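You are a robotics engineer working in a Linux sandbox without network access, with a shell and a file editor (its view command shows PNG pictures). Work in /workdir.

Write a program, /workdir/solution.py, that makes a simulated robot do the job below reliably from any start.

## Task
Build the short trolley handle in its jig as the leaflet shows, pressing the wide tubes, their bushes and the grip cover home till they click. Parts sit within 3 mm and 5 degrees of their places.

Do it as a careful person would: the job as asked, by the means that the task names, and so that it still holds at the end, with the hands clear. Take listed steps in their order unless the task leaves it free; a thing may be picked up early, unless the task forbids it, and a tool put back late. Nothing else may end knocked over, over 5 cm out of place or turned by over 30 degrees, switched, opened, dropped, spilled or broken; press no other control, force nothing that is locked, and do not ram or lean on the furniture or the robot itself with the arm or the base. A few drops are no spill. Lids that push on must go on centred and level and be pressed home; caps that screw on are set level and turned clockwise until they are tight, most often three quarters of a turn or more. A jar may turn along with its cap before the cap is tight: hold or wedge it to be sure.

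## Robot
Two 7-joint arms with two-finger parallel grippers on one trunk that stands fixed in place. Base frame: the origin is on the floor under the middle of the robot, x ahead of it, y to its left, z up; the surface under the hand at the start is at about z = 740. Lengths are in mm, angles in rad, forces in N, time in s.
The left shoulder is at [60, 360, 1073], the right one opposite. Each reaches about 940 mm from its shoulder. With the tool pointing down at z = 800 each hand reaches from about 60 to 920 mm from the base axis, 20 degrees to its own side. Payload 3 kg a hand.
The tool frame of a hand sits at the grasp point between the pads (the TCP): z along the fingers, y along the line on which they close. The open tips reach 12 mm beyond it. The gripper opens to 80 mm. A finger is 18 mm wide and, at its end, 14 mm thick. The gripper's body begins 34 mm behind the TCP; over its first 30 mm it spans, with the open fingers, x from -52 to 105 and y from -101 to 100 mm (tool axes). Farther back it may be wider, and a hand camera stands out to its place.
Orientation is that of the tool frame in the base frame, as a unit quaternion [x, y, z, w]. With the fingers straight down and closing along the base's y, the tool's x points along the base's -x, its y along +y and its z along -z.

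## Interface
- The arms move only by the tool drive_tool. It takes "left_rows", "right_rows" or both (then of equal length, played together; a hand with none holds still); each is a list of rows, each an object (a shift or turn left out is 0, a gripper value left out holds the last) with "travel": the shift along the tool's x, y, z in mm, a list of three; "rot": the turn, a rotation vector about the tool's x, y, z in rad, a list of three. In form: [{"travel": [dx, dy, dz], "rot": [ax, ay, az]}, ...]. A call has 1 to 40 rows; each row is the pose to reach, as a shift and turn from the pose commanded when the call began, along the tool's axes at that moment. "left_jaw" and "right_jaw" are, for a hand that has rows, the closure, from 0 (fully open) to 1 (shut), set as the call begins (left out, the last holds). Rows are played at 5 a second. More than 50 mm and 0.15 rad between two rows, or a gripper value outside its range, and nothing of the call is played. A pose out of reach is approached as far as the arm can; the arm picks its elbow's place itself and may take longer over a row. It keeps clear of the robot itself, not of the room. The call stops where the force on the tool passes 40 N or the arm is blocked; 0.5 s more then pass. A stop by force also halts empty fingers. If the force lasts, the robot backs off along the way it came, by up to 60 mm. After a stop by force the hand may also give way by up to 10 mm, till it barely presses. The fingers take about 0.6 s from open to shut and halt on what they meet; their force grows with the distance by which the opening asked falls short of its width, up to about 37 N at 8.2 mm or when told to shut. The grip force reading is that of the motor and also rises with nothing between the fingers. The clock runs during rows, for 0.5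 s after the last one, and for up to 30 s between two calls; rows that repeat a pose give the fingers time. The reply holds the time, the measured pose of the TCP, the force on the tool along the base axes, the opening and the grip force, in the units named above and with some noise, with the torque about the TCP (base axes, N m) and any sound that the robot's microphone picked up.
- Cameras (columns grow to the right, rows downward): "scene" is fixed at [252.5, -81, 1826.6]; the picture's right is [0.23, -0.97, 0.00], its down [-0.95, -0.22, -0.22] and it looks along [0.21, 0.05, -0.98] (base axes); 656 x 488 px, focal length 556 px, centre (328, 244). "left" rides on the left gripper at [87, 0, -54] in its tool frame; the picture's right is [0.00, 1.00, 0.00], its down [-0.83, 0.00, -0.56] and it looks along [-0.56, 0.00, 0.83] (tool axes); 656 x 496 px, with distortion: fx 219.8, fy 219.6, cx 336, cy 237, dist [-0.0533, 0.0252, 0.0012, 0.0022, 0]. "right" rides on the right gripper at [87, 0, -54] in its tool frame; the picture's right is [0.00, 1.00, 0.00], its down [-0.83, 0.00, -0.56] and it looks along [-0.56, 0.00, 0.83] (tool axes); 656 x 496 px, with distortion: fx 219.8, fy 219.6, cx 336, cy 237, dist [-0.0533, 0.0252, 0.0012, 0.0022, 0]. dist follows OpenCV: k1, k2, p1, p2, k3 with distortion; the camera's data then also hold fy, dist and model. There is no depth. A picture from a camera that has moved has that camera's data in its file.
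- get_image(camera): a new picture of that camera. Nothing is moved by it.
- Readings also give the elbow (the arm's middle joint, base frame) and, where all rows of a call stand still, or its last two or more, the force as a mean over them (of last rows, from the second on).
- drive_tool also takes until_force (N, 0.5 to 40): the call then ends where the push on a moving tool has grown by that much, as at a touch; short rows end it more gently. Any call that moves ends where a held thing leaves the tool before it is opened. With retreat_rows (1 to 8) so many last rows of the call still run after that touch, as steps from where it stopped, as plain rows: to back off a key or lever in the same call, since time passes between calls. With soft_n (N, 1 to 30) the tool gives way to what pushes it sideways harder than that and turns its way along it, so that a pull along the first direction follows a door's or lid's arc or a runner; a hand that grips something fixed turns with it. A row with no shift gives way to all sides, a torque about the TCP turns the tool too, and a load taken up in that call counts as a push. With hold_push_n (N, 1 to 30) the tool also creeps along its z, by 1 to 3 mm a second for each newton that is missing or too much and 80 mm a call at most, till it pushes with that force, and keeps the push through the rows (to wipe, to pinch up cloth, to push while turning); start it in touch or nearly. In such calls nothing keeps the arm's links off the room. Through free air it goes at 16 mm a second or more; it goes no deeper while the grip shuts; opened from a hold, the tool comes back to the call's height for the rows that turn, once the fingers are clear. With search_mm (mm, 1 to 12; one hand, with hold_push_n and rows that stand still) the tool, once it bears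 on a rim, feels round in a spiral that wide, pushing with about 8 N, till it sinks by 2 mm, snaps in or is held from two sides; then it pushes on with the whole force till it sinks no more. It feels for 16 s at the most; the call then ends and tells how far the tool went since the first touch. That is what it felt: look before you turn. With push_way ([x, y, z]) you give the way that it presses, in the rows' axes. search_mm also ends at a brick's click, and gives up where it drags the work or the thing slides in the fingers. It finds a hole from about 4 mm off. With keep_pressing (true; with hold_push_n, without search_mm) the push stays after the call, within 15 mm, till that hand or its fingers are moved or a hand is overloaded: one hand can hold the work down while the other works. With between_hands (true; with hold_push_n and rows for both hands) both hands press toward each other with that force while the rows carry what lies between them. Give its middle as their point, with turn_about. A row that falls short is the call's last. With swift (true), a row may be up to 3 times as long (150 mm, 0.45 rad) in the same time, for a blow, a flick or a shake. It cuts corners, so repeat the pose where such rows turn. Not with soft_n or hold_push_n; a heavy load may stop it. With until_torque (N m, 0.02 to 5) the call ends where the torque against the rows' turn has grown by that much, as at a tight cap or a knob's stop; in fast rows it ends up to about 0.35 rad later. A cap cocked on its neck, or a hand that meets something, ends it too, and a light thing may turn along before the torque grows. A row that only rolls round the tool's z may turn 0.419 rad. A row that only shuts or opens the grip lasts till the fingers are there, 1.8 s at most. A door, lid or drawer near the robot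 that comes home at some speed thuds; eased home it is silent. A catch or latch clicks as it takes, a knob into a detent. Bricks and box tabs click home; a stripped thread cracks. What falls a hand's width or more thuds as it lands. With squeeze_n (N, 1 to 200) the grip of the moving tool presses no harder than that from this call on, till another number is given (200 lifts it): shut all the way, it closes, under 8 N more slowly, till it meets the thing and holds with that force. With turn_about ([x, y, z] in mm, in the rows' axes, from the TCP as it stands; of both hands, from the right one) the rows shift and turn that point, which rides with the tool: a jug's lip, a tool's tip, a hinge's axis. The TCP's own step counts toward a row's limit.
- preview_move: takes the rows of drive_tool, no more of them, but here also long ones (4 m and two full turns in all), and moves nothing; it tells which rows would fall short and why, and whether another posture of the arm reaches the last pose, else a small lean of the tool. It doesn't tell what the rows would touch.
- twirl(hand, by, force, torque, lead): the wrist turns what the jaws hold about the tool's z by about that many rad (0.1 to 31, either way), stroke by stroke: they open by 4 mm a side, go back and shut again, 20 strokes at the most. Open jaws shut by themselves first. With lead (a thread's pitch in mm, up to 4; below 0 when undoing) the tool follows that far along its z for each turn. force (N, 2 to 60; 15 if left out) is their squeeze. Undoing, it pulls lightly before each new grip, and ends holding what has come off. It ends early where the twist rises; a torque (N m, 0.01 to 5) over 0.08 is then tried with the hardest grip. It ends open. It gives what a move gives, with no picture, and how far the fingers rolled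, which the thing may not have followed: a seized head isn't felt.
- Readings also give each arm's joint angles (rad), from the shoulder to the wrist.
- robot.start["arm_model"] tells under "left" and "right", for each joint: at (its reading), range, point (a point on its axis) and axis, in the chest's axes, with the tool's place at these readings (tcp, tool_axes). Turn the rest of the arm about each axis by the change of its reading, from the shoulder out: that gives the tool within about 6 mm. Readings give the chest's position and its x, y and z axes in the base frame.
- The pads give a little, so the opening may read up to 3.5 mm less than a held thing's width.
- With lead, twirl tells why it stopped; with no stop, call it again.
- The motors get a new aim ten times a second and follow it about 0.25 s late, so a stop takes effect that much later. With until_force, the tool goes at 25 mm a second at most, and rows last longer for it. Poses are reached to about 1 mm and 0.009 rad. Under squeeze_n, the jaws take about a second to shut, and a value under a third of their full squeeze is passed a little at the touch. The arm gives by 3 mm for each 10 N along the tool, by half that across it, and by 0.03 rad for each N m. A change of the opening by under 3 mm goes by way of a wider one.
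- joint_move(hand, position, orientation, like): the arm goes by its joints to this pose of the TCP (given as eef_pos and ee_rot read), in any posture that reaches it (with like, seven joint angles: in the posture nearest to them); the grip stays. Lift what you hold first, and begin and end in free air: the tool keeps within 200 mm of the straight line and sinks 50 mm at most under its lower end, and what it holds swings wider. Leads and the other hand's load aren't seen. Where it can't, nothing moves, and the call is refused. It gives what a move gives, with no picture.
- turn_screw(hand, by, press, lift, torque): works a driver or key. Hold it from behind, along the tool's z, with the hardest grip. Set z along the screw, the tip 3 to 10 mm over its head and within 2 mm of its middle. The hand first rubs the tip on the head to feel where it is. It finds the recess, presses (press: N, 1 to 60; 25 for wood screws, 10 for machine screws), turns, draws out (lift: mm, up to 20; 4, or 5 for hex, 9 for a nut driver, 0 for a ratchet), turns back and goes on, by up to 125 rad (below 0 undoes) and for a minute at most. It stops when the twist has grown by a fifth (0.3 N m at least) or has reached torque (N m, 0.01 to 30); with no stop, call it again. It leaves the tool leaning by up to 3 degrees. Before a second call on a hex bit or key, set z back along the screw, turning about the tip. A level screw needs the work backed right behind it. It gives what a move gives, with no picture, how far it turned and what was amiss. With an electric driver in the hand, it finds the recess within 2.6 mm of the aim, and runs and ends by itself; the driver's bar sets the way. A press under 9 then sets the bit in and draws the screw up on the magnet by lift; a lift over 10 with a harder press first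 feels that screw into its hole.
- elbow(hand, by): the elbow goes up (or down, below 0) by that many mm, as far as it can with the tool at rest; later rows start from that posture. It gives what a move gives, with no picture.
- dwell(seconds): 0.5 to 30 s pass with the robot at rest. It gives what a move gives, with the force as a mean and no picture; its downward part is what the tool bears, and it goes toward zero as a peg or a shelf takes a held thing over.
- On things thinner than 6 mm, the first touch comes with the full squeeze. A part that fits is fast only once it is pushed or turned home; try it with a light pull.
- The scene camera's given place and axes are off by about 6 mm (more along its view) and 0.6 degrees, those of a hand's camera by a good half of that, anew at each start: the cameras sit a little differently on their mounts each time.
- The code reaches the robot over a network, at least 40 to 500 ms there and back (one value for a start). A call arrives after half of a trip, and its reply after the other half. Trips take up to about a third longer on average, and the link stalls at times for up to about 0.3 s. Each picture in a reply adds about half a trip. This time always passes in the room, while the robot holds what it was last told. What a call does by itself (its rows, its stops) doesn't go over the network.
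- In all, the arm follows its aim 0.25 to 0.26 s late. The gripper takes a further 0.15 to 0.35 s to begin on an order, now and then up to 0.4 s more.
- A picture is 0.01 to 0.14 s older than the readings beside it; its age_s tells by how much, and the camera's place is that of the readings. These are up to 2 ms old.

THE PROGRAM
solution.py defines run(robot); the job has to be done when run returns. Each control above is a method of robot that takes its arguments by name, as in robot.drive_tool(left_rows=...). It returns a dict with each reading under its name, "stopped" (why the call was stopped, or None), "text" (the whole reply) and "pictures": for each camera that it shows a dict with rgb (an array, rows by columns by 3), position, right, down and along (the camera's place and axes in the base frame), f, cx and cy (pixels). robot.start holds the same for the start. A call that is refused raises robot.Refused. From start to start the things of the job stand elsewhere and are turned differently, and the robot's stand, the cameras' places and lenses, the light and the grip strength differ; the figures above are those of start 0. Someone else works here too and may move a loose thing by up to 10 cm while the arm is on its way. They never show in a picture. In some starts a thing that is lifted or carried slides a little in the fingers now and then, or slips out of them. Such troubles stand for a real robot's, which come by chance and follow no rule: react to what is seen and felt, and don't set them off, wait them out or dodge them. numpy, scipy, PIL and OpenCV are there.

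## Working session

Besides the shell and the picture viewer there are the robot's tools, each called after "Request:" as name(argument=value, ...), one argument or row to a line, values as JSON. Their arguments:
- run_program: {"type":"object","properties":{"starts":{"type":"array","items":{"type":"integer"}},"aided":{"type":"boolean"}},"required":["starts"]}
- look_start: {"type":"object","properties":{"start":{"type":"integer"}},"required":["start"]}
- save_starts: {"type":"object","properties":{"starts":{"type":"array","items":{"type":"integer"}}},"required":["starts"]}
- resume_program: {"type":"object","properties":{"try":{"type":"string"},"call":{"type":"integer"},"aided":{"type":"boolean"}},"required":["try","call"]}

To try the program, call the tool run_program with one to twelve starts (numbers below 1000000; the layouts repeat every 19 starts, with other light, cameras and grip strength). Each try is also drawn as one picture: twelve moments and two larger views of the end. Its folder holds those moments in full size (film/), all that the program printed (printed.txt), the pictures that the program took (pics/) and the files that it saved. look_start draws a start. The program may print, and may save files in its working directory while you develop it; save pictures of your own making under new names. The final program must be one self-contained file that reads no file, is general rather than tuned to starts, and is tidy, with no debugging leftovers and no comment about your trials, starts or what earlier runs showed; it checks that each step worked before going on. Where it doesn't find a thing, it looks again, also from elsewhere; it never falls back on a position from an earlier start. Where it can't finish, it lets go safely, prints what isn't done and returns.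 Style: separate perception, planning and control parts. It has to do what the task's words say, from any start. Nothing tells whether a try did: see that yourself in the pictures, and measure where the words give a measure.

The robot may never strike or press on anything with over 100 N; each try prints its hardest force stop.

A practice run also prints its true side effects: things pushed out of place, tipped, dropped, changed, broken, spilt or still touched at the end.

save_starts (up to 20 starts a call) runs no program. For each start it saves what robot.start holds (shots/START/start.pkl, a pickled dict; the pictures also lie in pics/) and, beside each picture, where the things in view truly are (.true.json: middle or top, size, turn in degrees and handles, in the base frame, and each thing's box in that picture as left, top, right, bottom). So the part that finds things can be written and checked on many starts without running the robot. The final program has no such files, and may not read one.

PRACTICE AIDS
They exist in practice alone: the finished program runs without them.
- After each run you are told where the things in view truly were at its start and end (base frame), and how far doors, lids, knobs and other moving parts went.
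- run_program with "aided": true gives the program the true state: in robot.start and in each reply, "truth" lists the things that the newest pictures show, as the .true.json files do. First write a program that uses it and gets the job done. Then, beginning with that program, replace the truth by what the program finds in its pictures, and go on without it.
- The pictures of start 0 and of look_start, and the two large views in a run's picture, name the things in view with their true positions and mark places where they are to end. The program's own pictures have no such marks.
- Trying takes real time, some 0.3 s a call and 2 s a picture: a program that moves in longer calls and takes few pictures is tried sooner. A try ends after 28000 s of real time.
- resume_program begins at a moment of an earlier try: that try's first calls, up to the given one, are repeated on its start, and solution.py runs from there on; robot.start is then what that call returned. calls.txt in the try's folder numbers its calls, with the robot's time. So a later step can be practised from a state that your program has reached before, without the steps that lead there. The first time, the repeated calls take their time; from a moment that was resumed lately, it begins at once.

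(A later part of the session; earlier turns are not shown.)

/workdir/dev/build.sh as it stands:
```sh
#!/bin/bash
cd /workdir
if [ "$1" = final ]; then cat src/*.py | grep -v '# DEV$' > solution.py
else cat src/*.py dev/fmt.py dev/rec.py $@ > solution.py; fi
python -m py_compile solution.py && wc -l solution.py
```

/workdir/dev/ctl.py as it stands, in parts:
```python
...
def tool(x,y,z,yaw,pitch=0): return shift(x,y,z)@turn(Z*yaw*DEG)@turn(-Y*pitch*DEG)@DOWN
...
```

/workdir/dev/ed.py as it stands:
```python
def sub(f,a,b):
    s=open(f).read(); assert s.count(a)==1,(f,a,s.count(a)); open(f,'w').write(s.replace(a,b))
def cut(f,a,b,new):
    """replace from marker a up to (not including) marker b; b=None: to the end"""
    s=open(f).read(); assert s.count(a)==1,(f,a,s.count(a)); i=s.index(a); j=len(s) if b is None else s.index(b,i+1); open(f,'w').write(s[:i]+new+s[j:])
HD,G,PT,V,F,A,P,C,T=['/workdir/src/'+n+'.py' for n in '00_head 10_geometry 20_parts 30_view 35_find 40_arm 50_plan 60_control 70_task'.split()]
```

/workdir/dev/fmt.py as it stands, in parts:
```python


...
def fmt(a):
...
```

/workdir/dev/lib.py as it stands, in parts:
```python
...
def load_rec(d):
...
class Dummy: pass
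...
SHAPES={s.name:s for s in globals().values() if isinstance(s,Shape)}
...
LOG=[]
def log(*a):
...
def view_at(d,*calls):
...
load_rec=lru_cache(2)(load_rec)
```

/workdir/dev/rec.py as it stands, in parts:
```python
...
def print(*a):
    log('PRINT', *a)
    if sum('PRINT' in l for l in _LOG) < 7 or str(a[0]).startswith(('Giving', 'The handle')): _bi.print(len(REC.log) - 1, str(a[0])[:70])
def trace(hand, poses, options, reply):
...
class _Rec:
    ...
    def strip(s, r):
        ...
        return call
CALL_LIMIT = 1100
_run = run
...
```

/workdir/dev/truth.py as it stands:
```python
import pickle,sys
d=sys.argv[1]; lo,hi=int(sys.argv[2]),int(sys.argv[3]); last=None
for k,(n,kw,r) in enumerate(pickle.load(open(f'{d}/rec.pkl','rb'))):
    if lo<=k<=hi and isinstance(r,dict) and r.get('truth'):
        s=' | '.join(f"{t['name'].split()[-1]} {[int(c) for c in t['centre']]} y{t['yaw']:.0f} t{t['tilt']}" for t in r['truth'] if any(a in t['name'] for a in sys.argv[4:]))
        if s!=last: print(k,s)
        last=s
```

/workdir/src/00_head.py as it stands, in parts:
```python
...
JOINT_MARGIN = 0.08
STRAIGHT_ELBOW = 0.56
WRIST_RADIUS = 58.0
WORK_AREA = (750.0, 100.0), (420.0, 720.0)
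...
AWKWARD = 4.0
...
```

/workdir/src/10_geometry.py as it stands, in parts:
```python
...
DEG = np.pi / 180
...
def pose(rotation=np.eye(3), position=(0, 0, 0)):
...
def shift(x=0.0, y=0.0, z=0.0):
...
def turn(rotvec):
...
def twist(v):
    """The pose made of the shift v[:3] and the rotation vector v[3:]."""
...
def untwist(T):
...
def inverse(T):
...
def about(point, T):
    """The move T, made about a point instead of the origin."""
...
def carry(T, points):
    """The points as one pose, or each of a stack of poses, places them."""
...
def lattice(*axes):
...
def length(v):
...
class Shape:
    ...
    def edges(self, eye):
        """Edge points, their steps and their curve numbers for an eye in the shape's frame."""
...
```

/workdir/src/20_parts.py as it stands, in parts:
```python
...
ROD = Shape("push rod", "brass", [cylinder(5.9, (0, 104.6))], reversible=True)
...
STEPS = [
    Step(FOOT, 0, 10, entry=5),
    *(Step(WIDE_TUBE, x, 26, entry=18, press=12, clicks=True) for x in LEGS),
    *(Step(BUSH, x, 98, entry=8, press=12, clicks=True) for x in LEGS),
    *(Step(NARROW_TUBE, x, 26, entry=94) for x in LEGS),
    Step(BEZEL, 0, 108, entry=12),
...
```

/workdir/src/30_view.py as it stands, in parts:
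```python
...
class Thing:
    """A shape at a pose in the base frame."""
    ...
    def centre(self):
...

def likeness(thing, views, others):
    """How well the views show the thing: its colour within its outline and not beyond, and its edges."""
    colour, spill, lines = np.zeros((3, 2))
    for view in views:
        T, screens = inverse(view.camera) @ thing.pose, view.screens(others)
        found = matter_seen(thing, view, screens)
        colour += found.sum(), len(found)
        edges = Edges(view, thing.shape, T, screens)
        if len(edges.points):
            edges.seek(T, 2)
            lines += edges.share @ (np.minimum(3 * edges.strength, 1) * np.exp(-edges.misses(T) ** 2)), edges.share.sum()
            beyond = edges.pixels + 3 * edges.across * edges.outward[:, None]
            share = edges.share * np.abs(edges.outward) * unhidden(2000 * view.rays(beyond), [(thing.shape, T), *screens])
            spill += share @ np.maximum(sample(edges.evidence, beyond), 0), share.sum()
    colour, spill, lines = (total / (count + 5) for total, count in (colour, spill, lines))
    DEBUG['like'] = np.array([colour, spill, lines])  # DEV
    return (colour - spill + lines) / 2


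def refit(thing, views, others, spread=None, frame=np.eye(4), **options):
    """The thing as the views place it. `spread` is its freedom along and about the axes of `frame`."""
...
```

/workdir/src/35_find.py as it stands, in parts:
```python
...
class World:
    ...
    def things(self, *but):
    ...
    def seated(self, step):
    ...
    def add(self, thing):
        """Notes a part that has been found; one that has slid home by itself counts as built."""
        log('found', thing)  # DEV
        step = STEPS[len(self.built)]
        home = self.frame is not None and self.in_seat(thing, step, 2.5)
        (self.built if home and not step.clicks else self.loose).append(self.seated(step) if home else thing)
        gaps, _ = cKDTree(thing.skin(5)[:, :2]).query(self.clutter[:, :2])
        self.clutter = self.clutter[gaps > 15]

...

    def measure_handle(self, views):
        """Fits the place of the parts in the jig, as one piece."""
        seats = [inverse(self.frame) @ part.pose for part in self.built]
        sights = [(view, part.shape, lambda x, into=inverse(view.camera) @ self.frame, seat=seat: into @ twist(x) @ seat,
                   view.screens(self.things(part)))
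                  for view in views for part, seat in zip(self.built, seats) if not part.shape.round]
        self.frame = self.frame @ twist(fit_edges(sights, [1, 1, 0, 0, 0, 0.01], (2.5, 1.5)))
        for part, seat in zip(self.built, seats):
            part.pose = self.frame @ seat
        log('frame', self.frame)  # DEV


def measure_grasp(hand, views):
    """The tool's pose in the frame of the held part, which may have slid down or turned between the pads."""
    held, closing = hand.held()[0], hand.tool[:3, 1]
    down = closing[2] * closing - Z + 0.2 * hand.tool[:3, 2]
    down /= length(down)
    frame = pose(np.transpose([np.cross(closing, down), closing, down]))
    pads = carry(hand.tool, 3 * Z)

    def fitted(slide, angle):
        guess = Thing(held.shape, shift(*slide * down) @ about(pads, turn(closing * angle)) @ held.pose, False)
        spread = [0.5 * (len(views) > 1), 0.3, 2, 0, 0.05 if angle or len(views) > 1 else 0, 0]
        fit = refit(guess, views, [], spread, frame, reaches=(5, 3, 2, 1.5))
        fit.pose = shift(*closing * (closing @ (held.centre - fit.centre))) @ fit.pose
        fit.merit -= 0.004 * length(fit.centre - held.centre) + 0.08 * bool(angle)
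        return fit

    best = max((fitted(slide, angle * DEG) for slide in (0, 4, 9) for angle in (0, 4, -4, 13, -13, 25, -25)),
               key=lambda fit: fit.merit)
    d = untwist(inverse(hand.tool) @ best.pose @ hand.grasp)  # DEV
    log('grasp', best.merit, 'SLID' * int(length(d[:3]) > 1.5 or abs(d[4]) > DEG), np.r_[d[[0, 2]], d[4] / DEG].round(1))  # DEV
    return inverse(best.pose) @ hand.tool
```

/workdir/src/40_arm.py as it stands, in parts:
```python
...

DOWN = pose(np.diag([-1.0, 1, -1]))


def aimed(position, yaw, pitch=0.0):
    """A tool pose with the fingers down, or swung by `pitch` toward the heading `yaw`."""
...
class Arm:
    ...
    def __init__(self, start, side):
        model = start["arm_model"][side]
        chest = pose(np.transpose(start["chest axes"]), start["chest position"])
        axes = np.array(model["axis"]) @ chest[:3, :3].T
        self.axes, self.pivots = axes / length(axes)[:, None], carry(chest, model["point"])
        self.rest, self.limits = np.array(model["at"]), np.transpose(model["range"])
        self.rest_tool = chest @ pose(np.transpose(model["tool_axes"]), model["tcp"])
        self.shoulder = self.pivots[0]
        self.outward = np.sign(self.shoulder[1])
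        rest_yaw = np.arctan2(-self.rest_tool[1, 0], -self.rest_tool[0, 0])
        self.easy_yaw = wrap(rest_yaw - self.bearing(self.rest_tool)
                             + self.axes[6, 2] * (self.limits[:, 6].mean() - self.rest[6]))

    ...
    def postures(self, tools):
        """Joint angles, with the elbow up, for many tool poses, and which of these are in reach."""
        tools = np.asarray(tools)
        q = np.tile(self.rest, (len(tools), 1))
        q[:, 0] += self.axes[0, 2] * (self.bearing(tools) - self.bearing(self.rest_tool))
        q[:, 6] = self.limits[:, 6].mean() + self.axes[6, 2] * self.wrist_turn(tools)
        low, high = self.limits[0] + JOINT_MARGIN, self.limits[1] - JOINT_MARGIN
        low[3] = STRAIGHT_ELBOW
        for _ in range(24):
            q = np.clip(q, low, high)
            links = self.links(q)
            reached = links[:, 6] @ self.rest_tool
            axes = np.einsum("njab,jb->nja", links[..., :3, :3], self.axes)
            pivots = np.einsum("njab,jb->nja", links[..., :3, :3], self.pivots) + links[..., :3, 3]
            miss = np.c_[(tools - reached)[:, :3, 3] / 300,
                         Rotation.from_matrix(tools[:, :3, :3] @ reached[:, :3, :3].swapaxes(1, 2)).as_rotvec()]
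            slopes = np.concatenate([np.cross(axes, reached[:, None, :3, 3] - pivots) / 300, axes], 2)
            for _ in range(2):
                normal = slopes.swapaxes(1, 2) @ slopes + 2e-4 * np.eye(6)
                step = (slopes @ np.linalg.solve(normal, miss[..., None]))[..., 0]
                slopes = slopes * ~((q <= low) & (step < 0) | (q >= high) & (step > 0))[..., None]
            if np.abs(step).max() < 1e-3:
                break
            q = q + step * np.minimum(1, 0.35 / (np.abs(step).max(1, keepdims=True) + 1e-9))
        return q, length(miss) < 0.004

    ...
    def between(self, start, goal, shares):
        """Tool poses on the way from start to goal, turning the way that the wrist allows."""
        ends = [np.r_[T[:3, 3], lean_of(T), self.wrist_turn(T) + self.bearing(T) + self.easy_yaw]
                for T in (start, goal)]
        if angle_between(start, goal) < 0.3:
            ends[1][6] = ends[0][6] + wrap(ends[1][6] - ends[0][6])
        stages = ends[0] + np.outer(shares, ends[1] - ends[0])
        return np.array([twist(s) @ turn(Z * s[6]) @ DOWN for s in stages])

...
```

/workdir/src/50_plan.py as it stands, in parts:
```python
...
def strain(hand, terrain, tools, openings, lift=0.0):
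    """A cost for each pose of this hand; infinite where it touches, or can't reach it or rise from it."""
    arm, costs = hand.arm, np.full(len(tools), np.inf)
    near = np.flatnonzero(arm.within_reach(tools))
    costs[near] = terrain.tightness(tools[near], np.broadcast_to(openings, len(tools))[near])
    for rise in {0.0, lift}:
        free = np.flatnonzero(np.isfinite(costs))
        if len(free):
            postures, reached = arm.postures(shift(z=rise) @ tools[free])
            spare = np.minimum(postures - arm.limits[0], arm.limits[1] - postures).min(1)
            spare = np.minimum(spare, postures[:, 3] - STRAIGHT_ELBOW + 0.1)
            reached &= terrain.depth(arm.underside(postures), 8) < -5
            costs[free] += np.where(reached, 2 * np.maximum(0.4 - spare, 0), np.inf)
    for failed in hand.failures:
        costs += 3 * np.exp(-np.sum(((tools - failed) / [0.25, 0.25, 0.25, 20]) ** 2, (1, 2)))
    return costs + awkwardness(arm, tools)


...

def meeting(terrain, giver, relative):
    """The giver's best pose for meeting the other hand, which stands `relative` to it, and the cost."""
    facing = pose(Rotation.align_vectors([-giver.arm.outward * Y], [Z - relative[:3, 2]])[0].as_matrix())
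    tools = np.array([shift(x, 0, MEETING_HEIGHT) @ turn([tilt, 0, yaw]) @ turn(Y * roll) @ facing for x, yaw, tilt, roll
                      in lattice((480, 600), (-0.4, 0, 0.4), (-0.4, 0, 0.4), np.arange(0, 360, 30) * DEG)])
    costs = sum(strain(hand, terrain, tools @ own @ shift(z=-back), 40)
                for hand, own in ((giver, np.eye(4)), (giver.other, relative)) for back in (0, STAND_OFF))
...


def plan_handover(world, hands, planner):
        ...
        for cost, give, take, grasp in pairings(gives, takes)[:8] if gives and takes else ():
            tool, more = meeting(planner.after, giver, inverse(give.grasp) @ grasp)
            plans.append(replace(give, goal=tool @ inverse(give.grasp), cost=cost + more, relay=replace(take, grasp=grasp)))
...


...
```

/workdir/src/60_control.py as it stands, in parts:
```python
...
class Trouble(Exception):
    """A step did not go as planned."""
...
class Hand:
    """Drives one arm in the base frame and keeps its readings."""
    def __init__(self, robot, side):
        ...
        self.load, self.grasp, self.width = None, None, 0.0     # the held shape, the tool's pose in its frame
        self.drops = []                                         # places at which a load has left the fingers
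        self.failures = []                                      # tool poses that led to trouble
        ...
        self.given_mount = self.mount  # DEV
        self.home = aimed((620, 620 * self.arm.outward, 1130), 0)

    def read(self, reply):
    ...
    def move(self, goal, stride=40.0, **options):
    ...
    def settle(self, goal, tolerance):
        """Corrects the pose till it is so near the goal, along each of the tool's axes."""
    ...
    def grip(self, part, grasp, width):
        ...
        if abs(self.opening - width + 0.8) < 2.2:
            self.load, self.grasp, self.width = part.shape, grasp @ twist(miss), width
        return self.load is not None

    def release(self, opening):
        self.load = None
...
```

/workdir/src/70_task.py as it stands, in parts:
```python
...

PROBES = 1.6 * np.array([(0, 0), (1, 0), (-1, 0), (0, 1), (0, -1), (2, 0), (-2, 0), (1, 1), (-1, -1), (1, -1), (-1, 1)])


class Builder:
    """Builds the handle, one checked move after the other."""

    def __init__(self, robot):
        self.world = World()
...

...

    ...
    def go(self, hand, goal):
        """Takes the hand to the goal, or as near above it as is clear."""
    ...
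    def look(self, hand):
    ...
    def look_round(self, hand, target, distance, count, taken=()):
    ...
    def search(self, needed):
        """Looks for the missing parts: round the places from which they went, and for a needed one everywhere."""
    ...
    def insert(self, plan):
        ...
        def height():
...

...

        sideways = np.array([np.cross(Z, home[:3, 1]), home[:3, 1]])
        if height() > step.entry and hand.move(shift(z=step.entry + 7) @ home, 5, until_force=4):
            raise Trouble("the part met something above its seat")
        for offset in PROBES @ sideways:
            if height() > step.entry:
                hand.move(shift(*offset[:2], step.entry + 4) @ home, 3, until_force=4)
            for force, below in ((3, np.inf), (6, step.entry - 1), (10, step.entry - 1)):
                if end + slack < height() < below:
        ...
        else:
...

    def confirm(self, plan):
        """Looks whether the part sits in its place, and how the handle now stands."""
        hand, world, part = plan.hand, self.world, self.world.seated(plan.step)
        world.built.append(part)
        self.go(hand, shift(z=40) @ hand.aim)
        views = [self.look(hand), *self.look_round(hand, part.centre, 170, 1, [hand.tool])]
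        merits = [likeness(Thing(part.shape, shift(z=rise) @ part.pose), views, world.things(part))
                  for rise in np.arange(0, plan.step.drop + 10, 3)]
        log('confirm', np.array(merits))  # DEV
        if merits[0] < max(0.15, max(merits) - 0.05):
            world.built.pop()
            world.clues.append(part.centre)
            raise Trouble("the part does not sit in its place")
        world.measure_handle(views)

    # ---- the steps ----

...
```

```bash
cd /workdir && awk '$1>=255 && $1<=270' runs/019_start4/log.txt | cut -c1-190 | grep -v GRIP; awk '$1>=284 && $1<=300' runs/019_start4/log.txt | grep -E "PLAN|options|^ 29[6-9]" | grep -v GRIP| cut -c1-260; echo; awk '$1>=135 && $1<=153' runs/019_start14/log.txt | grep -E "PLAN|options|^ 14[6-9]|^ 15" | grep -v GRIP| cut -c1-300
```

```text
 255    . look left
 255 confirm [0.59 0.54 0.42 0.35]
 255 frame T([585.2 199.5 740. ] yaw -90.0 pitch 0.0 roll 0.0)
 255 options 1.10
 255 PLAN left <guide bush [ 514.5 -260.2  750.9] yaw -94.8 m 0.74 [0.85 0.04 0.67]> cost 1.10 w 21.90 37.90 T([ 514.5 -260.2  763.2] yaw -94.8 pitch -0.0 roll 0.0) -> seat T([585.2 269.5 86
 256    . 529s l 18 T([ 550.  -115.   870.1] yaw 177.3 pitch 0.1 roll -0.1) e [0.3 0.7 0. ] F [-0.9  0.2 -0.2] w 45.30   
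 257    . 530s l 5 T([ 524.  -170.   855.2] yaw 149.9 pitch 0.1 roll -0.2) e [ 0.9  0.2 -0.2] F [ 0.4  0.6 -0.4] w 45.30   
 258    . look left
 258 update <guide bush [ 514.6 -260.3  750.9] yaw -95.0 m 0.75 [0.76 0.01 0.75]> moved [ 0.1  -0.09  0.  ] last 0.75 [0.76 0.01 0.75]
 259    . 532s l 1 T([ 524.  -169.9  855.1] yaw 150.0 pitch -0.1 roll -0.3) e [ 0.4  0.2 -0.2] F [ 0.1 -0.  -0. ] w 38.20 {'left_jaw': 0.53}  
 260    . 536s l 20 T([ 514.  -261.   793.4] yaw -94.9 pitch -0.1 roll 0.1) e [-0.6 -0.7  0.6] F [0.1 0.4 0.3] w 38.20   
 261    . 538s l 2 T([ 514.2 -261.   785.1] yaw -94.9 pitch -0.1 roll 0.1) e [-0.4 -0.7 -0.7] F [-0.2 -0.4 -0.5] w 38.20 {'until_force': 6}  
 262    . look left
 262 update <guide bush [ 514.6 -260.3  750.9] yaw -94.8 m 0.80 [0.86 0.01 0.75]> moved [ 0.01 -0.03  0.  ] last 0.83 [0.93 0.01 0.74]
 263    . 539s l 2 T([ 514.3 -260.8  780.4] yaw -94.9 pitch -0.1 roll 0.1) e [-0.3 -0.5  0.6] F [-0.6 -1.4  0.1] w 38.20   
 264    . 541s l 6 T([ 515.  -259.4  762.8] yaw -94.9 pitch -0.1 roll 0.1) e [ 0.4  0.9 -0.4] F [0.5 0.3 0.2] w 38.20 {'until_force': 5}  
 265    . 542s l 1 T([ 515.  -259.5  762.8] yaw -94.9 pitch -0.1 roll 0.1) e [ 0.2  0.5 -0.2] F [-0.   0.2 -0.3] w 20.90 {'left_jaw': 1.0}  
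 266    . look left
 267    . 544s l 6 T([ 513.9 -260.   786.3] yaw -94.9 pitch -0.1 roll 0.1) e [-0.9 -0.2 -0.7] F [ 0.4 -0.5 -0.8] w 20.90 {'until_force': 15}  
 268    . 549s l 28 T([553.6  22.1 939.2] yaw -92.3 pitch 0.2 roll 0.0) e [ -31.6 -248.4   12.4] F [ 0.   1.  -0.2] w 0.00  stopped in row 18 (left hand): the held thing left the tool; the c
 268 PRINT guide bush: the part slipped out of the fingers
 269    . 552s l 11 T([502.7 -92.1 921.9] yaw -30.1 pitch -0.1 roll -0.1) e [-1.4 -1.7  0.1] F [-0.4 -0.1  0.3] w 0.00   
 270    . look left
 284 options None 34.50 38.50 4.90
 284 PLAN right <guide bush [562.  -78.4 753.3] yaw -87.5 up [ 0.   -0.97 -0.24] m 0.80 [0.95 0.   0.65]> cost 4.95 w 36.00 52.00 T([554.9 -78.7 763.8] yaw 2.5 pitch 24.0 roll 0.0) -> relay T([ 600.   -0. 1170.] yaw 59.0 pitch 63.7 roll 4.0) T([ 609.2   21.4 1
 296    . 629s r 1 T([554.4 -78.8 764.4] yaw 2.8 pitch 23.9 roll -0.1) e [0.2 0.  0.4] F [-0.  -0.1  1. ] w 35.40 {'right_jaw': 1.0}  
 297    . look right
 298    . 631s r 6 T([553.8 -78.6 786.6] yaw 2.8 pitch 23.8 roll -0.1) e [-0.5  0.2 -1.5] F [ 0.2 -1.  -0.3] w 35.60 {'until_force': 15}  
 299    . 635s r 26 T([ 594.4 -419.8 1040. ] yaw 0.9 pitch 8.6 roll 0.5) e [-25.6 200.2 -90. ] F [ 0.  -0.6 -0.9] w 0.00  stopped in row 19 (right hand): the held thing left the tool; the comm {'heard': 'thud'}
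 299 PRINT guide bush: the part slipped out of the fingers

 146    . 295s r 30 T([522.3  91.1 974.2] yaw -8.6 pitch 43.6 roll 6.5) e [  2.9 -28.5  32.2] F [-0.7 -1.1 -0.4] w 27.40   {'right hand out of reach,': 'row 26 (row 26: joint 5, 6 at its end (1 is at the shoulder); short by 28.0 mm and 0.122 rad)'}
 147    . 297s r 26 T([ 554.7 -147.  1024.6] yaw -4.4 pitch 29.9 roll 3.6) e [ -65.3  473.  -105.4] F [ 1.  -0.2  0.7] w 27.40   {'right hand out of reach,': 'row 9 (row 9: joint 5, 6 at its end (1 is at the shoulder); short by 20.0 mm and 0.035 rad)'}
 148    . 298s r 4 T([ 553.9 -146.4 1029.3] yaw -4.7 pitch 30.5 roll 4.1) e [  -0.8    0.6 -100.7] F [-0.5 -0.4 -0.8] w 27.40   {'right hand out of reach,': 'row 1 (row 1: joint 5, 6 at its end (1 is at the shoulder); short by 30.0 mm and 0.0 rad)'}
 149 PRINT wide tube: it found no way there; nothing moved
 149 options 5.40 2.60 9.00
 149 PLAN right <wide tube [ 560.6 -144.1  992.6] yaw -92.3 up [-0.07 -0.25  0.97] free m 0.00 []> cost 2.57 w 27.40 43.40 T([ 553.9 -146.4 1029.3] yaw -4.7 pitch 30.5 roll 4.1) -> aside T([ 600.5 -463.8  814. ] yaw 30.0 pitch 45.0 roll -0.0) None
 150    . 302s r 13 T([ 602.1 -462.8  942.9] yaw 30.4 pitch 44.8 roll -0.1) e [1.6 1.  0.9] F [ 0.7 -0.3 -0.2] w 27.40   
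 151    . look right
 151 grasp 0.73  [ 0.3  0.4 -0. ]
 152    . 309s r 26 T([ 600.5 -464.5  820.7] yaw 30.5 pitch 44.8 roll -0.2) e [ 0.  -0.7  0.2] F [ 0.2 -0.2 -0.5] w 27.40 {'until_force': 3}  
 153    . 311s r 8 T([ 600.3 -463.7  814.4] yaw 30.4 pitch 44.8 roll -0.1) e [-0.2  0.1  2.9] F [0.4 0.1 0.6] w 27.40 {'until_force': 3} stopped in row 7 (right hand): TOUCHc 
```

```bash
cd /workdir && awk '$1>=130 && $1<=237' runs/019_start0/log.txt | grep -E "probe|frame|grasp|PLAN" | cut -c1-250; awk '$1>=172 && $1<=186' runs/019_start0/log.txt | grep -v GRIP | cut -c1-200; python dev/truth.py runs/019_start0 170 186 "wide tube" "guide bush" | cut -c1-200 | head -20
```

```text
 130 frame T([535.4   0.3 740. ] yaw -90.0 pitch 0.0 roll 0.0)
 130 PLAN right <guide bush [414.3 -67.1 750.9] yaw -69.6 m 0.73 [0.96 0.09 0.58]> cost 0.39 w 21.90 37.90 T([413.7 -65.4 763.2] yaw 110.4 pitch -0.0 roll 0.0) -> seat T([535.4 -67.9 861.2] yaw 90.0 pitch -0.0 roll 0.0) None
 146 grasp 0.57  [ 0.  -0.2  0. ]
 149 probe [0. 0.] height 7.13 at [-0.8   0.85] clicks 0
 153 probe [-0.  -1.6] height 0.14 at [-0.3  -0.15] clicks 1
 159 frame T([534.5   0.4 740. ] yaw -90.3 pitch 0.0 roll 0.0)
 159 PLAN right <guide bush [ 732.7 -306.3  750.9] yaw 178.8 m 0.69 [0.85 0.03 0.56]> cost 0.64 w 21.90 37.90 T([ 732.7 -306.3  763.2] yaw 178.8 pitch -0.0 roll 0.0) -> seat T([534.9  70.4 861.2] yaw 89.7 pitch -0.0 roll 0.0) None
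 175 grasp 0.53  [ 0.   0.2 -0. ]
 178 probe [0. 0.] height 7.03 at [-1.5  -0.28] clicks 0
 183 probe [-0.01 -1.6 ] height 6.13 at [0.6  0.02] clicks 0
 186 probe [0.01 1.6 ] height 7.03 at [0.3  1.72] clicks 0
 191 probe [-1.6   0.01] height 6.23 at [-0.3   1.22] clicks 0
 196 probe [ 1.6  -0.01] height 6.83 at [1.7  1.02] clicks 0
 199 probe [-0.02 -3.2 ] height 7.63 at [ 0.8  -2.78] clicks 0
 202 probe [0.02 3.2 ] height 7.33 at [0.3  2.12] clicks 0
 205 probe [-1.61 -1.59] height 7.63 at [-2.2  -0.78] clicks 0
 208 probe [1.61 1.59] height 7.13 at [1.6  1.72] clicks 0
 211 probe [ 1.59 -1.61] height 7.23 at [ 1.7  -0.88] clicks 0
 214 probe [-1.59  1.61] height 7.53 at [-1.3   1.22] clicks 0
 215 PLAN right <guide bush [533.7  71.8 860.5] yaw 89.7 free m 0.00 []> cost 1.81 w 21.10 37.10 T([533.7  71.6 873.4] yaw 89.7 pitch 0.1 roll 0.1) -> seat T([534.9  70.5 861.8] yaw -90.3 pitch -0.1 roll 0.0) None
 218 grasp 0.59  [ 0.  -0.1  0. ]
 223 probe [0. 0.] height 6.21 at [0.5  0.36] clicks 0
 227 probe [0.01 1.6 ] height 7.11 at [-0.    0.96] clicks 0
 231 probe [-0.01 -1.6 ] height -0.09 at [ 0.1  -0.94] clicks 1
 237 frame T([534.2  -0.5 740. ] yaw -90.0 pitch 0.0 roll 0.0)
 237 PLAN right <narrow tube [ 575.8 -277.4  807.9] yaw -87.2 up [ 0. -0.  1.] free m 0.65 [0.92 0.19 0.57]> cost 0.89 w 13.90 29.90 T([ 576.  -277.3  859.1] yaw 92.8 pitch -0.0 roll 0.2) -> seat T([534.2 -70.5 877.1] yaw 90.0 pitch 0.2 roll 0.0) Non
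 172    . look right
 173    . 400s r 6 T([ 733.8 -307.3  787.6] yaw 178.4 pitch -0.1 roll -0.0) e [-0.  -1.   0.3] F [0.4 0.8 1. ] w 21.10 {'until_force': 15}  
 174    . 406s r 24 T([536.7  69.5 929.2] yaw 89.7 pitch 0.1 roll 0.1) e [ 1.8 -0.7  1.6] F [-0.1  0.4 -0.1] w 21.10   
 175    . look right
 175 grasp 0.53  [ 0.   0.2 -0. ]
 176    . 410s r 12 T([532.1  69.3 875.5] yaw 89.7 pitch -0.1 roll 0.1) e [-2.8 -0.9 -1.3] F [-0.4 -0.4 -0.5] w 21.10 {'until_force': 4}  
 177    . 411s r 2 T([533.2  69.9 873.4] yaw 89.7 pitch 0.1 roll 0.1) e [-1.7 -0.3 -0.4] F [ 0.4 -0.5 -0.1] w 21.10 {'until_force': 4}  
 178    . 413s r 10 T([533.4  69.9 868.8] yaw 89.7 pitch 0.1 roll 0.1) e [-1.  -0.2  8.6] F [-0.3  0.5  0.2] w 21.10 {'until_force': 3, 'soft_n': 2} stopped in row 7 (right hand): TOUCHc 
 178 probe [0. 0.] height 7.03 at [-1.5  -0.28] clicks 0
 179    . 415s r 2 T([533.   70.8 874. ] yaw 89.7 pitch -0.1 roll 0.1) e [-0.4  0.9  0.2] F [ 0.1 -0.2 -0.2] w 21.10   
 180    . 416s r 2 T([534.9  68.9 873.9] yaw 89.7 pitch 0.1 roll 0.1) e [0.  0.3 0.1] F [0.3 0.9 0.5] w 21.10 {'until_force': 4}  
 181    . 418s r 11 T([535.2  69.5 868.3] yaw 89.7 pitch 0.1 roll 0.1) e [0.3 0.8 9.5] F [0.6 0.3 1. ] w 21.10 {'until_force': 3, 'soft_n': 2} stopped in row 7 (right hand): TOUCHc 
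 182    . 420s r 7 T([535.3  69.8 868. ] yaw 89.7 pitch 0.1 roll 0.1) e [0.1 0.3 8.7] F [-0.3 -0.3  0.2] w 21.10 {'until_force': 6, 'soft_n': 2} stopped in row 5 (right hand): TOUCHc 
 183    . 422s r 7 T([535.5  70.2 867.9] yaw 89.7 pitch 0.1 roll 0.2) e [0.2 0.4 8.9] F [-0.7 -0.5  0.7] w 21.10 {'until_force': 10, 'soft_n': 2} stopped in row 6 (right hand): TOUCHc 
 183 probe [-0.01 -1.6 ] height 6.13 at [0.6  0.02] clicks 0
 184    . 423s r 2 T([535.5  69.8 873.7] yaw 89.7 pitch -0.1 roll 0.1) e [ 0.  -0.4 -0.1] F [ 0.2 -0.5 -0.9] w 21.10   
 185    . 425s r 2 T([535.1  72.1 873.8] yaw 89.7 pitch -0.1 roll 0.1) e [0.2 0.3 0. ] F [ 0.3 -0.2  0.8] w 21.10 {'until_force': 4}  
 186    . 427s r 11 T([535.2  71.9 868.8] yaw 89.7 pitch -0.1 roll 0.1) e [ 0.2  0.  10. ] F [ 0.   0.  -0.1] w 21.10 {'until_force': 3, 'soft_n': 2} stopped in row 6 (right hand): TOUCHc 
 186 probe [0.01 1.6 ] height 7.03 at [0.3  1.72] clicks 0
170 tube [535, -70, 806] y-90 t0 | bush [535, -70, 849] y90 t0 | tube [535, 70, 806] y90 t0 | bush [734, -306, 751] y178 t0
173 tube [535, -70, 806] y-90 t0 | bush [535, -70, 849] y90 t0 | tube [535, 70, 806] y90 t0 | bush [734, -307, 775] y178 t0
174 tube [535, -70, 806] y-90 t0 | bush [535, -70, 849] y90 t0 | tube [535, 70, 806] y90 t0 | bush [537, 69, 917] y90 t0
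176 tube [535, -70, 806] y-90 t0 | bush [535, -70, 849] y90 t0 | tube [535, 70, 806] y90 t0 | bush [532, 69, 863] y90 t0
177 tube [535, -70, 806] y-90 t0 | bush [535, -70, 849] y90 t0 | tube [535, 70, 806] y90 t0 | bush [533, 70, 861] y90 t0
178 tube [535, -70, 806] y-90 t0 | bush [535, -70, 849] y90 t0 | tube [535, 70, 806] y90 t0 | bush [533, 70, 856] y90 t0
179 tube [535, -70, 806] y-90 t0 | bush [535, -70, 849] y90 t0 | tube [535, 70, 806] y90 t0 | bush [533, 71, 862] y90 t0
180 tube [535, -70, 806] y-90 t0 | bush [535, -70, 849] y90 t0 | tube [535, 70, 806] y90 t0 | bush [535, 69, 862] y90 t0
181 tube [535, -70, 806] y-90 t0 | bush [535, -70, 849] y90 t0 | tube [535, 70, 806] y90 t0 | bush [535, 69, 856] y90 t0
182 tube [535, -70, 806] y-90 t0 | bush [535, -70, 849] y90 t0 | tube [535, 70, 806] y90 t0 | bush [535, 70, 856] y90 t0
183 tube [535, -70, 806] y-90 t0 | bush [535, -70, 849] y90 t0 | tube [535, 70, 806] y90 t0 | bush [536, 70, 856] y90 t0
184 tube [535, -70, 806] y-90 t0 | bush [535, -70, 849] y90 t0 | tube [535, 70, 806] y90 t0 | bush [536, 70, 861] y90 t0
185 tube [535, -70, 806] y-90 t0 | bush [535, -70, 849] y90 t0 | tube [535, 70, 806] y90 t0 | bush [535, 72, 861] y90 t0
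186 tube [535, -70, 806] y-90 t0 | bush [535, -70, 849] y90 t0 | tube [535, 70, 806] y90 t0 | bush [535, 72, 856] y90 t0
```

```bash
cd /workdir && cat > dev/jt.py <<'E'
exec(open('/workdir/dev/lib.py').read())
d,s,lo,hi=sys.argv[1],sys.argv[2],int(sys.argv[3]),int(sys.argv[4]); rec=load_rec(d); rb=Dummy(); rb.start=rec[0][2]; h=Hand(rb,s); print(h.arm.limits)
for k in range(lo,hi+1):
    n,kw,r=rec[k]
    if isinstance(r,dict) and n!='get_image': h.read(r); print(k,n[:5],fmt(h.tool),h.joints,h.arm.postures([h.tool])[0][0])
E
python dev/jt.py runs/019_start14 right 134 150 | cut -c1-200; grep -h "out of reach" runs/019_*/log.txt | cut -c1-250 | head -20
```

```text
[[-2.86 -1.73 -2.86  0.1  -2.86 -0.58 -3.65]
 [ 2.86  1.73  2.86  3.04  2.86  3.12  2.08]]
135 drive T([ 717.3 -287.   860.2] yaw -30.2 pitch 0.1 roll 0.1) [ 0.59  0.69 -0.54  1.75  0.46  0.83  0.36] [ 0.12  0.6  -0.01  1.77  0.01  0.76  0.63]
136 drive T([ 629.9 -372.2  801.3] yaw -84.7 pitch -41.3 roll 21.1) [ 0.07  0.55 -0.23  2.16  1.65  0.85  0.12] [ 0.02  0.54 -0.19  2.16  1.63  0.83  0.12]
137 drive T([ 629.6 -372.7  791.7] yaw -84.7 pitch -41.3 roll 21.1) [ 0.06  0.57 -0.23  2.15  1.66  0.85  0.1 ] [ 0.01  0.57 -0.17  2.15  1.64  0.82  0.1 ]
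139 drive T([ 629.8 -372.2  785. ] yaw -85.0 pitch -41.8 roll 20.6) [ 0.06  0.59 -0.23  2.14  1.66  0.86  0.1 ] [-0.    0.59 -0.17  2.14  1.64  0.83  0.1 ]
140 drive T([ 630.  -372.   769.8] yaw -85.0 pitch -41.8 roll 20.6) [ 0.05  0.63 -0.22  2.12  1.69  0.86  0.07] [-0.02  0.63 -0.14  2.12  1.66  0.82  0.07]
141 drive T([ 630.  -371.9  769.9] yaw -85.0 pitch -41.8 roll 20.6) [ 0.05  0.63 -0.22  2.12  1.69  0.86  0.07] [-0.02  0.62 -0.14  2.12  1.66  0.82  0.07]
142 drive T([ 629.9 -371.7  768.5] yaw -85.0 pitch -41.8 roll 20.6) [ 0.05  0.64 -0.22  2.12  1.69  0.86  0.07] [-0.02  0.63 -0.14  2.12  1.66  0.82  0.07]
143 drive T([ 629.8 -371.7  768.4] yaw -85.0 pitch -41.8 roll 20.6) [ 0.05  0.64 -0.22  2.12  1.69  0.86  0.07] [-0.02  0.63 -0.14  2.12  1.66  0.82  0.07]
145 drive T([ 630.8 -371.9  793.2] yaw -84.9 pitch -41.7 roll 20.6) [ 0.06  0.57 -0.23  2.15  1.65  0.85  0.12] [ 0.01  0.57 -0.17  2.14  1.63  0.83  0.11]
146 drive T([522.3  91.1 974.2] yaw -8.6 pitch 43.6 roll 6.5) [ 1.51  0.75 -0.72  1.5   2.85 -0.57 -1.78] [ 0.83  0.28 -0.03  2.09 -1.3   0.5   2.  ]
147 drive T([ 554.7 -147.  1024.6] yaw -4.4 pitch 29.9 roll 3.6) [ 0.84  0.22 -0.34  1.9   2.86 -0.57 -2.35] [ 0.21 -0.11  0.17  2.5  -0.52  0.28  0.91]
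148 drive T([ 553.9 -146.4 1029.3] yaw -4.7 pitch 30.5 roll 4.1) [ 0.85  0.21 -0.34  1.9   2.85 -0.57 -2.34] [ 0.21 -0.13  0.18  2.51 -0.51  0.28  0.91]
150 drive T([ 602.1 -462.8  942.9] yaw 30.4 pitch 44.8 roll -0.1) [-1.48  0.98  1.47  2.05  2.18 -0.45 -3.29] [ 0.19  0.13 -0.43  2.37  1.55  0.55 -2.11]
 800    . 1990s l 21 T([871.1 484.3 956.2] yaw 119.8 pitch -14.9 roll 0.0) e [-21.6  52.9 -11.4] F [-0.5 -0.3 -0.3] w 20.80   {'left hand out of reach, ': 'row 1 (row 1: the arm is stretched; short by 12.0 mm and 0.0 rad)'}
 146    . 295s r 30 T([522.3  91.1 974.2] yaw -8.6 pitch 43.6 roll 6.5) e [  2.9 -28.5  32.2] F [-0.7 -1.1 -0.4] w 27.40   {'right hand out of reach,': 'row 26 (row 26: joint 5, 6 at its end (1 is at the shoulder); short by 28.0 mm and 0.122 rad)'}
 147    . 297s r 26 T([ 554.7 -147.  1024.6] yaw -4.4 pitch 29.9 roll 3.6) e [ -65.3  473.  -105.4] F [ 1.  -0.2  0.7] w 27.40   {'right hand out of reach,': 'row 9 (row 9: joint 5, 6 at its end (1 is at the shoulder); short by 20.0 mm and 0.035 rad)
 148    . 298s r 4 T([ 553.9 -146.4 1029.3] yaw -4.7 pitch 30.5 roll 4.1) e [  -0.8    0.6 -100.7] F [-0.5 -0.4 -0.8] w 27.40   {'right hand out of reach,': 'row 1 (row 1: joint 5, 6 at its end (1 is at the shoulder); short by 30.0 mm and 0.0 rad)'}
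```

```bash
cd /workdir && cat > /tmp/e.py <<'E'
exec(open('/workdir/dev/ed.py').read())
sub(V,'''def likeness(thing, views, others):
    """How well the views show the thing: its colour within its outline and not beyond, and its edges."""''','''def matches(thing, views, others):
    """How well the views show the thing: its colour within its outline and not beyond, and its edges."""''')
sub(V,'''    return (colour - spill + lines) / 2
''','''    return colour - spill, lines


def likeness(thing, views, others):
    return np.mean(matches(thing, views, others))
''')
cut(F,'def measure_grasp',None,'''def measure_grasp(hand, views):
    """The tool's pose in the frame of the held part, whose weight may have slid or turned it between the pads."""
    held, closing = hand.held()[0], hand.tool[:3, 1]
    down = closing[2] * closing - Z + 0.1 * hand.tool[:3, 2]
    down /= length(down)
    frame = pose(np.transpose([np.cross(closing, down), closing, down]))
    pads = carry(hand.tool, 3 * Z)
    free = len(views) > 1 or hand.overhang

    def fitted(slide, angle):
        guess = Thing(held.shape, shift(*slide * down) @ about(pads, turn(closing * angle)) @ held.pose, False)
        fit = refit(guess, views, [], [0.5 * bool(free), 0.3, 2, 0, 0.05 * bool(angle or len(views) > 1), 0], frame,
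                    reaches=(5, 3, 2, 1.5))
        fit.merit = matches(fit, views, []) @ np.array([0.2, 0.8]) - 0.15 * bool(angle)
        fit.pose = shift(*closing * (closing @ (held.centre - fit.centre))) @ fit.pose
        return fit

    angles = np.unique(np.sign(hand.overhang) * np.array([0, 5, 13, 25]) * DEG)
    best = max((fitted(slide, angle) for slide in (0, 4, 9, 15) for angle in angles),
               key=lambda fit: fit.merit - 0.004 * length(fit.centre - held.centre))
    d = untwist(inverse(hand.tool) @ best.pose @ hand.grasp)  # DEV
    log('grasp', best.merit, 'SLID' * int(length(d[:3]) > 1.5 or abs(d[4]) > DEG), np.r_[d[[0, 2]], d[4] / DEG].round(1))  # DEV
    return inverse(best.pose) @ hand.tool
''')
sub(C,'''        self.drops = []    ''','''        self.overhang = 0                                       # the way in which its weight turns it about y
        self.drops = []    ''')
sub(C,'''            self.load, self.grasp, self.width = part.shape, grasp @ twist(miss), width
''','''            self.load, self.grasp, self.width = part.shape, grasp @ twist(miss), width
            lever = np.cross(carry(part.pose, part.shape.balance) - self.tool[:3, 3], -Z) @ self.tool[:3, 1]
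            self.overhang = np.sign(lever) * (abs(lever) > 15)
''')
# arm limits and way
sub(A,'''        self.rest, self.limits = np.array(model["at"]), np.transpose(model["range"])
''','''        self.rest, self.limits = np.array(model["at"]), np.clip(np.transpose(model["range"]), *USUAL_RANGE)
''')
sub(A,'''        low[3] = STRAIGHT_ELBOW
''','')
sub(A,'''DOWN = pose(np.diag([-1.0, 1, -1]))
''','''DOWN = pose(np.diag([-1.0, 1, -1]))
USUAL_RANGE = [-9, -9, -9, 0.48, -2.2, 0.05, -9], [9, 9, 9, 9, 2.2, 9, 9]      # elbow and wrist never straight
''')
sub(HD,'STRAIGHT_ELBOW = 0.56\n','')
sub(P,'''            spare = np.minimum(spare, postures[:, 3] - STRAIGHT_ELBOW + 0.1)
''','')
sub(A,'''        """Tool poses on the way from start to goal, turning the way that the wrist allows."""''','''        """Tool poses from start to goal: turning the way that the wrist allows, and upright between unlike leans."""''')
sub(A,'''        return np.array([twist(s) @ turn''','''        stages[:, 3:6] *= 1 - min(length((ends[1] - ends[0])[3:6]), 1) ** 2 * np.sin(np.pi * shares)[:, None]
        return np.array([twist(s) @ turn''')
sub(C,'aimed((620, 620 * self.arm.outward, 1130), 0)','aimed((680, 600 * self.arm.outward, 1130), 0)')
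sub(P,'''def meeting(terrain, giver, relative):
    """The giver's best pose for meeting the other hand, which stands `relative` to it, and the cost."""''','''def meeting(terrain, ahead, giver, relative):
    """The giver's best pose, about so far ahead, for meeting the other hand `relative` to it, and the cost."""''')
sub(P,'lattice((480, 600), ','lattice((ahead - 60, ahead + 30), ')
sub(P,'meeting(planner.after, giver,','meeting(planner.after, world.jig.centre[0], giver,')
sub(P,'costs += 3 * np.exp(','costs += AWKWARD * np.exp(')
cut(T,'PROBES =','\n\n\nclass Builder','PROBES = [0.6 * k ** 0.5 * np.array([np.cos(2.4 * k), np.sin(2.4 * k)]) for k in range(18)]')
sub(T,'''        sideways = np.array([np.cross(Z, home[:3, 1]), home[:3, 1]])
''','')
sub(T,'''        for offset in PROBES @ sideways:
            if height() > step.entry:
                hand.move(shift(*offset[:2], step.entry + 4) @ home, 3, until_force=4)
''','''        for offset in PROBES:
            if height() > step.entry and not hand.move(shift(*offset, step.entry + 4) @ home, 3, until_force=4):
                hand.settle(shift(*offset, step.entry + 4) @ home, 0.8)
''')
cut(T,'    def confirm','    # ---- the steps','''    def confirm(self, plan):
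        """Looks whether the part sits in its place, and how the handle now stands."""
        hand, world, part = plan.hand, self.world, self.world.seated(plan.step)
        world.built.append(part)
        self.go(hand, shift(z=40) @ hand.aim)
        views = [self.look(hand)]
        for count in (1, 3):
            views += self.look_round(hand, part.centre, 170, count, [view.tool for view in views])
            if world.sits(part, views):
                return world.measure_handle(views)
        world.built.pop()
        world.clues.append(part.centre)
        raise Trouble("the part does not sit in its place")

''')
sub(F,'''    def measure_handle(self''','''    def sits(self, part, views):
        """Whether the views show a built part in its seat, and not higher up."""
        merits = [likeness(Thing(part.shape, shift(z=rise) @ part.pose), views, self.things(part))
                  for rise in (0, 3, 6, 9, 14, 20, 30)]
        log('confirm', np.array(merits))  # DEV
        return merits[0] > max(0.12 if part.shape is ROD else 0.26, max(merits) - 0.05)

    def measure_handle(self''')
E
python /tmp/e.py && cat > dev/t13.py <<'E'
"""replay measure_grasp on the first look of each grip"""
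exec(open('/workdir/dev/lib.py').read())
for d in sys.argv[1:]:
    g=None; out=[]
    for l in open(f'{d}/log.txt'):
        k,_,t=l.strip().partition(' ')
        if t.startswith('GRIP'): m=re.match(r'GRIP (\w+ \w+) (\w+) (.*)',t); g=(int(k),SHAPES[m[1]],np.array(eval(m[3])))
        if t.startswith('grasp') and g:
            v0,v=view_at(d,g[0],int(k)); h=v.hand; h.tool=v.tool; h.load,h.grasp=g[1:]
            lever=np.cross(carry(v0.tool@inverse(g[2]),g[1].balance)-v0.tool[:3,3],-Z)@v0.tool[:3,1]; h.overhang=np.sign(lever)*(abs(lever)>15)
            measure_grasp(h,[v]); x=re.search(r'\[.*',LOG[-1])[0]
            if 'SLID' in LOG[-1] or h.overhang: out.append(f'{k} {g[1].name} {"O" if h.overhang else ""}{x}')
            g=None
    print(d,*out,flush=True)
E
(python dev/t13.py runs/019_start{0,1,4,6} & python dev/t13.py runs/019_start{7,11,14,16}; wait); timeout 300 python dev/t9.py 0 6 11 16 8
```

```text
runs/019_start7 126 foot bracket [-0.1  4.5  0. ] 225 guide bush [0.  2.5 0. ] 427 push rod [ 4.3 10.7  0. ] 453 push rod [ 3.6  9.  -0. ] 500 grip cover O[-0.7  0.7 -0. ]
runs/019_start0 303 top bezel O[0.4 0.3 0. ]
runs/019_start11
runs/019_start1 148 wide tube O[0.6 0.4 0. ]
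runs/019_start4 84 button bar [-0.   2.3 -0. ]
runs/019_start14 151 wide tube O[-0.2  0.8  0. ] 513 grip cover O[-0.9 -0.4 -0. ]
runs/019_start6 432 top bezel O[-0.2  0.1  0. ] 754 top bezel O[-0. -0.  0.]
runs/019_start16 251 top bezel [-0.   4.8 -0. ] 332 return spring [-1.3  3.4 -0. ] 502 grip cover O[-0.3 -0.   0. ]
0 11s r2.6 r0.3 l0.2 r0.6 l0.8 r0.9 r1.2 l2.3 l0.5 r1.9 r2.7 r1.9 r1.9 l1.0 l0.3
6 12s l2.2 l0.5 r1.3 l0.2 r2.2 r0.9 l1.0 l1.0 l0.6 l2.2 r6.8 r2.2 r3.0 l0.7 l0.6
11 12s l2.4 r3.3 NONE:wide tube<wide tube [ 837.8 -107.3  780. ] yaw -170.7 m 0.00 []> l0.2 r4.4 r1.1 l1.3 l0.6 l0.3 r2.4 l4.4 l2.0 l2.3 l1.3 l0.4
16 12s l1.8 r0.3 l1.3 r0.4 l0.5 r0.9 r2.6 l0.4 l0.3 r2.0 r7.0 r1.9 r2.3 r0.8 l0.3
8 13s r2.7 r0.4 r0.6 r0.6 l0.7 r0.9 r1.0 l6.2 l0.6 r2.2 r2.9 r1.9 r2.2 r0.5 l8.5
```

```bash
cd /workdir && cat > /tmp/e.py <<'E'
exec(open('/workdir/dev/ed.py').read())
sub(F,'''    free = len(views) > 1 or hand.overhang
''','')
sub(F,'''        fit = refit(guess, views, [], [0.5 * bool(free), 0.3, 2, 0, 0.05 * bool(angle or len(views) > 1), 0], frame,
                    reaches=(5, 3, 2, 1.5))
''','''        free = angle != 0 or len(views) > 1
        fit = refit(guess, views, [], [0.5 * free, 0.3, 2, 0, 0.05 * free, 0], frame, reaches=(5, 3, 2, 1.5))
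''')
sub(F,'step = STEPS[len(self.built)]\n        home','step = STEPS[min(len(self.built), len(STEPS) - 1)]\n        home')
sub('/workdir/dev/rec.py','CALL_LIMIT = 1100','CALL_LIMIT = 900')
sub('/workdir/dev/rec.py',"for l in _LOG) < 7 or","for l in _LOG) < 0 or")
sub('/workdir/dev/rec.py',"[-700:]","[-200:]")
E
python /tmp/e.py && dev/build.sh
```

```text
2162 solution.py
```

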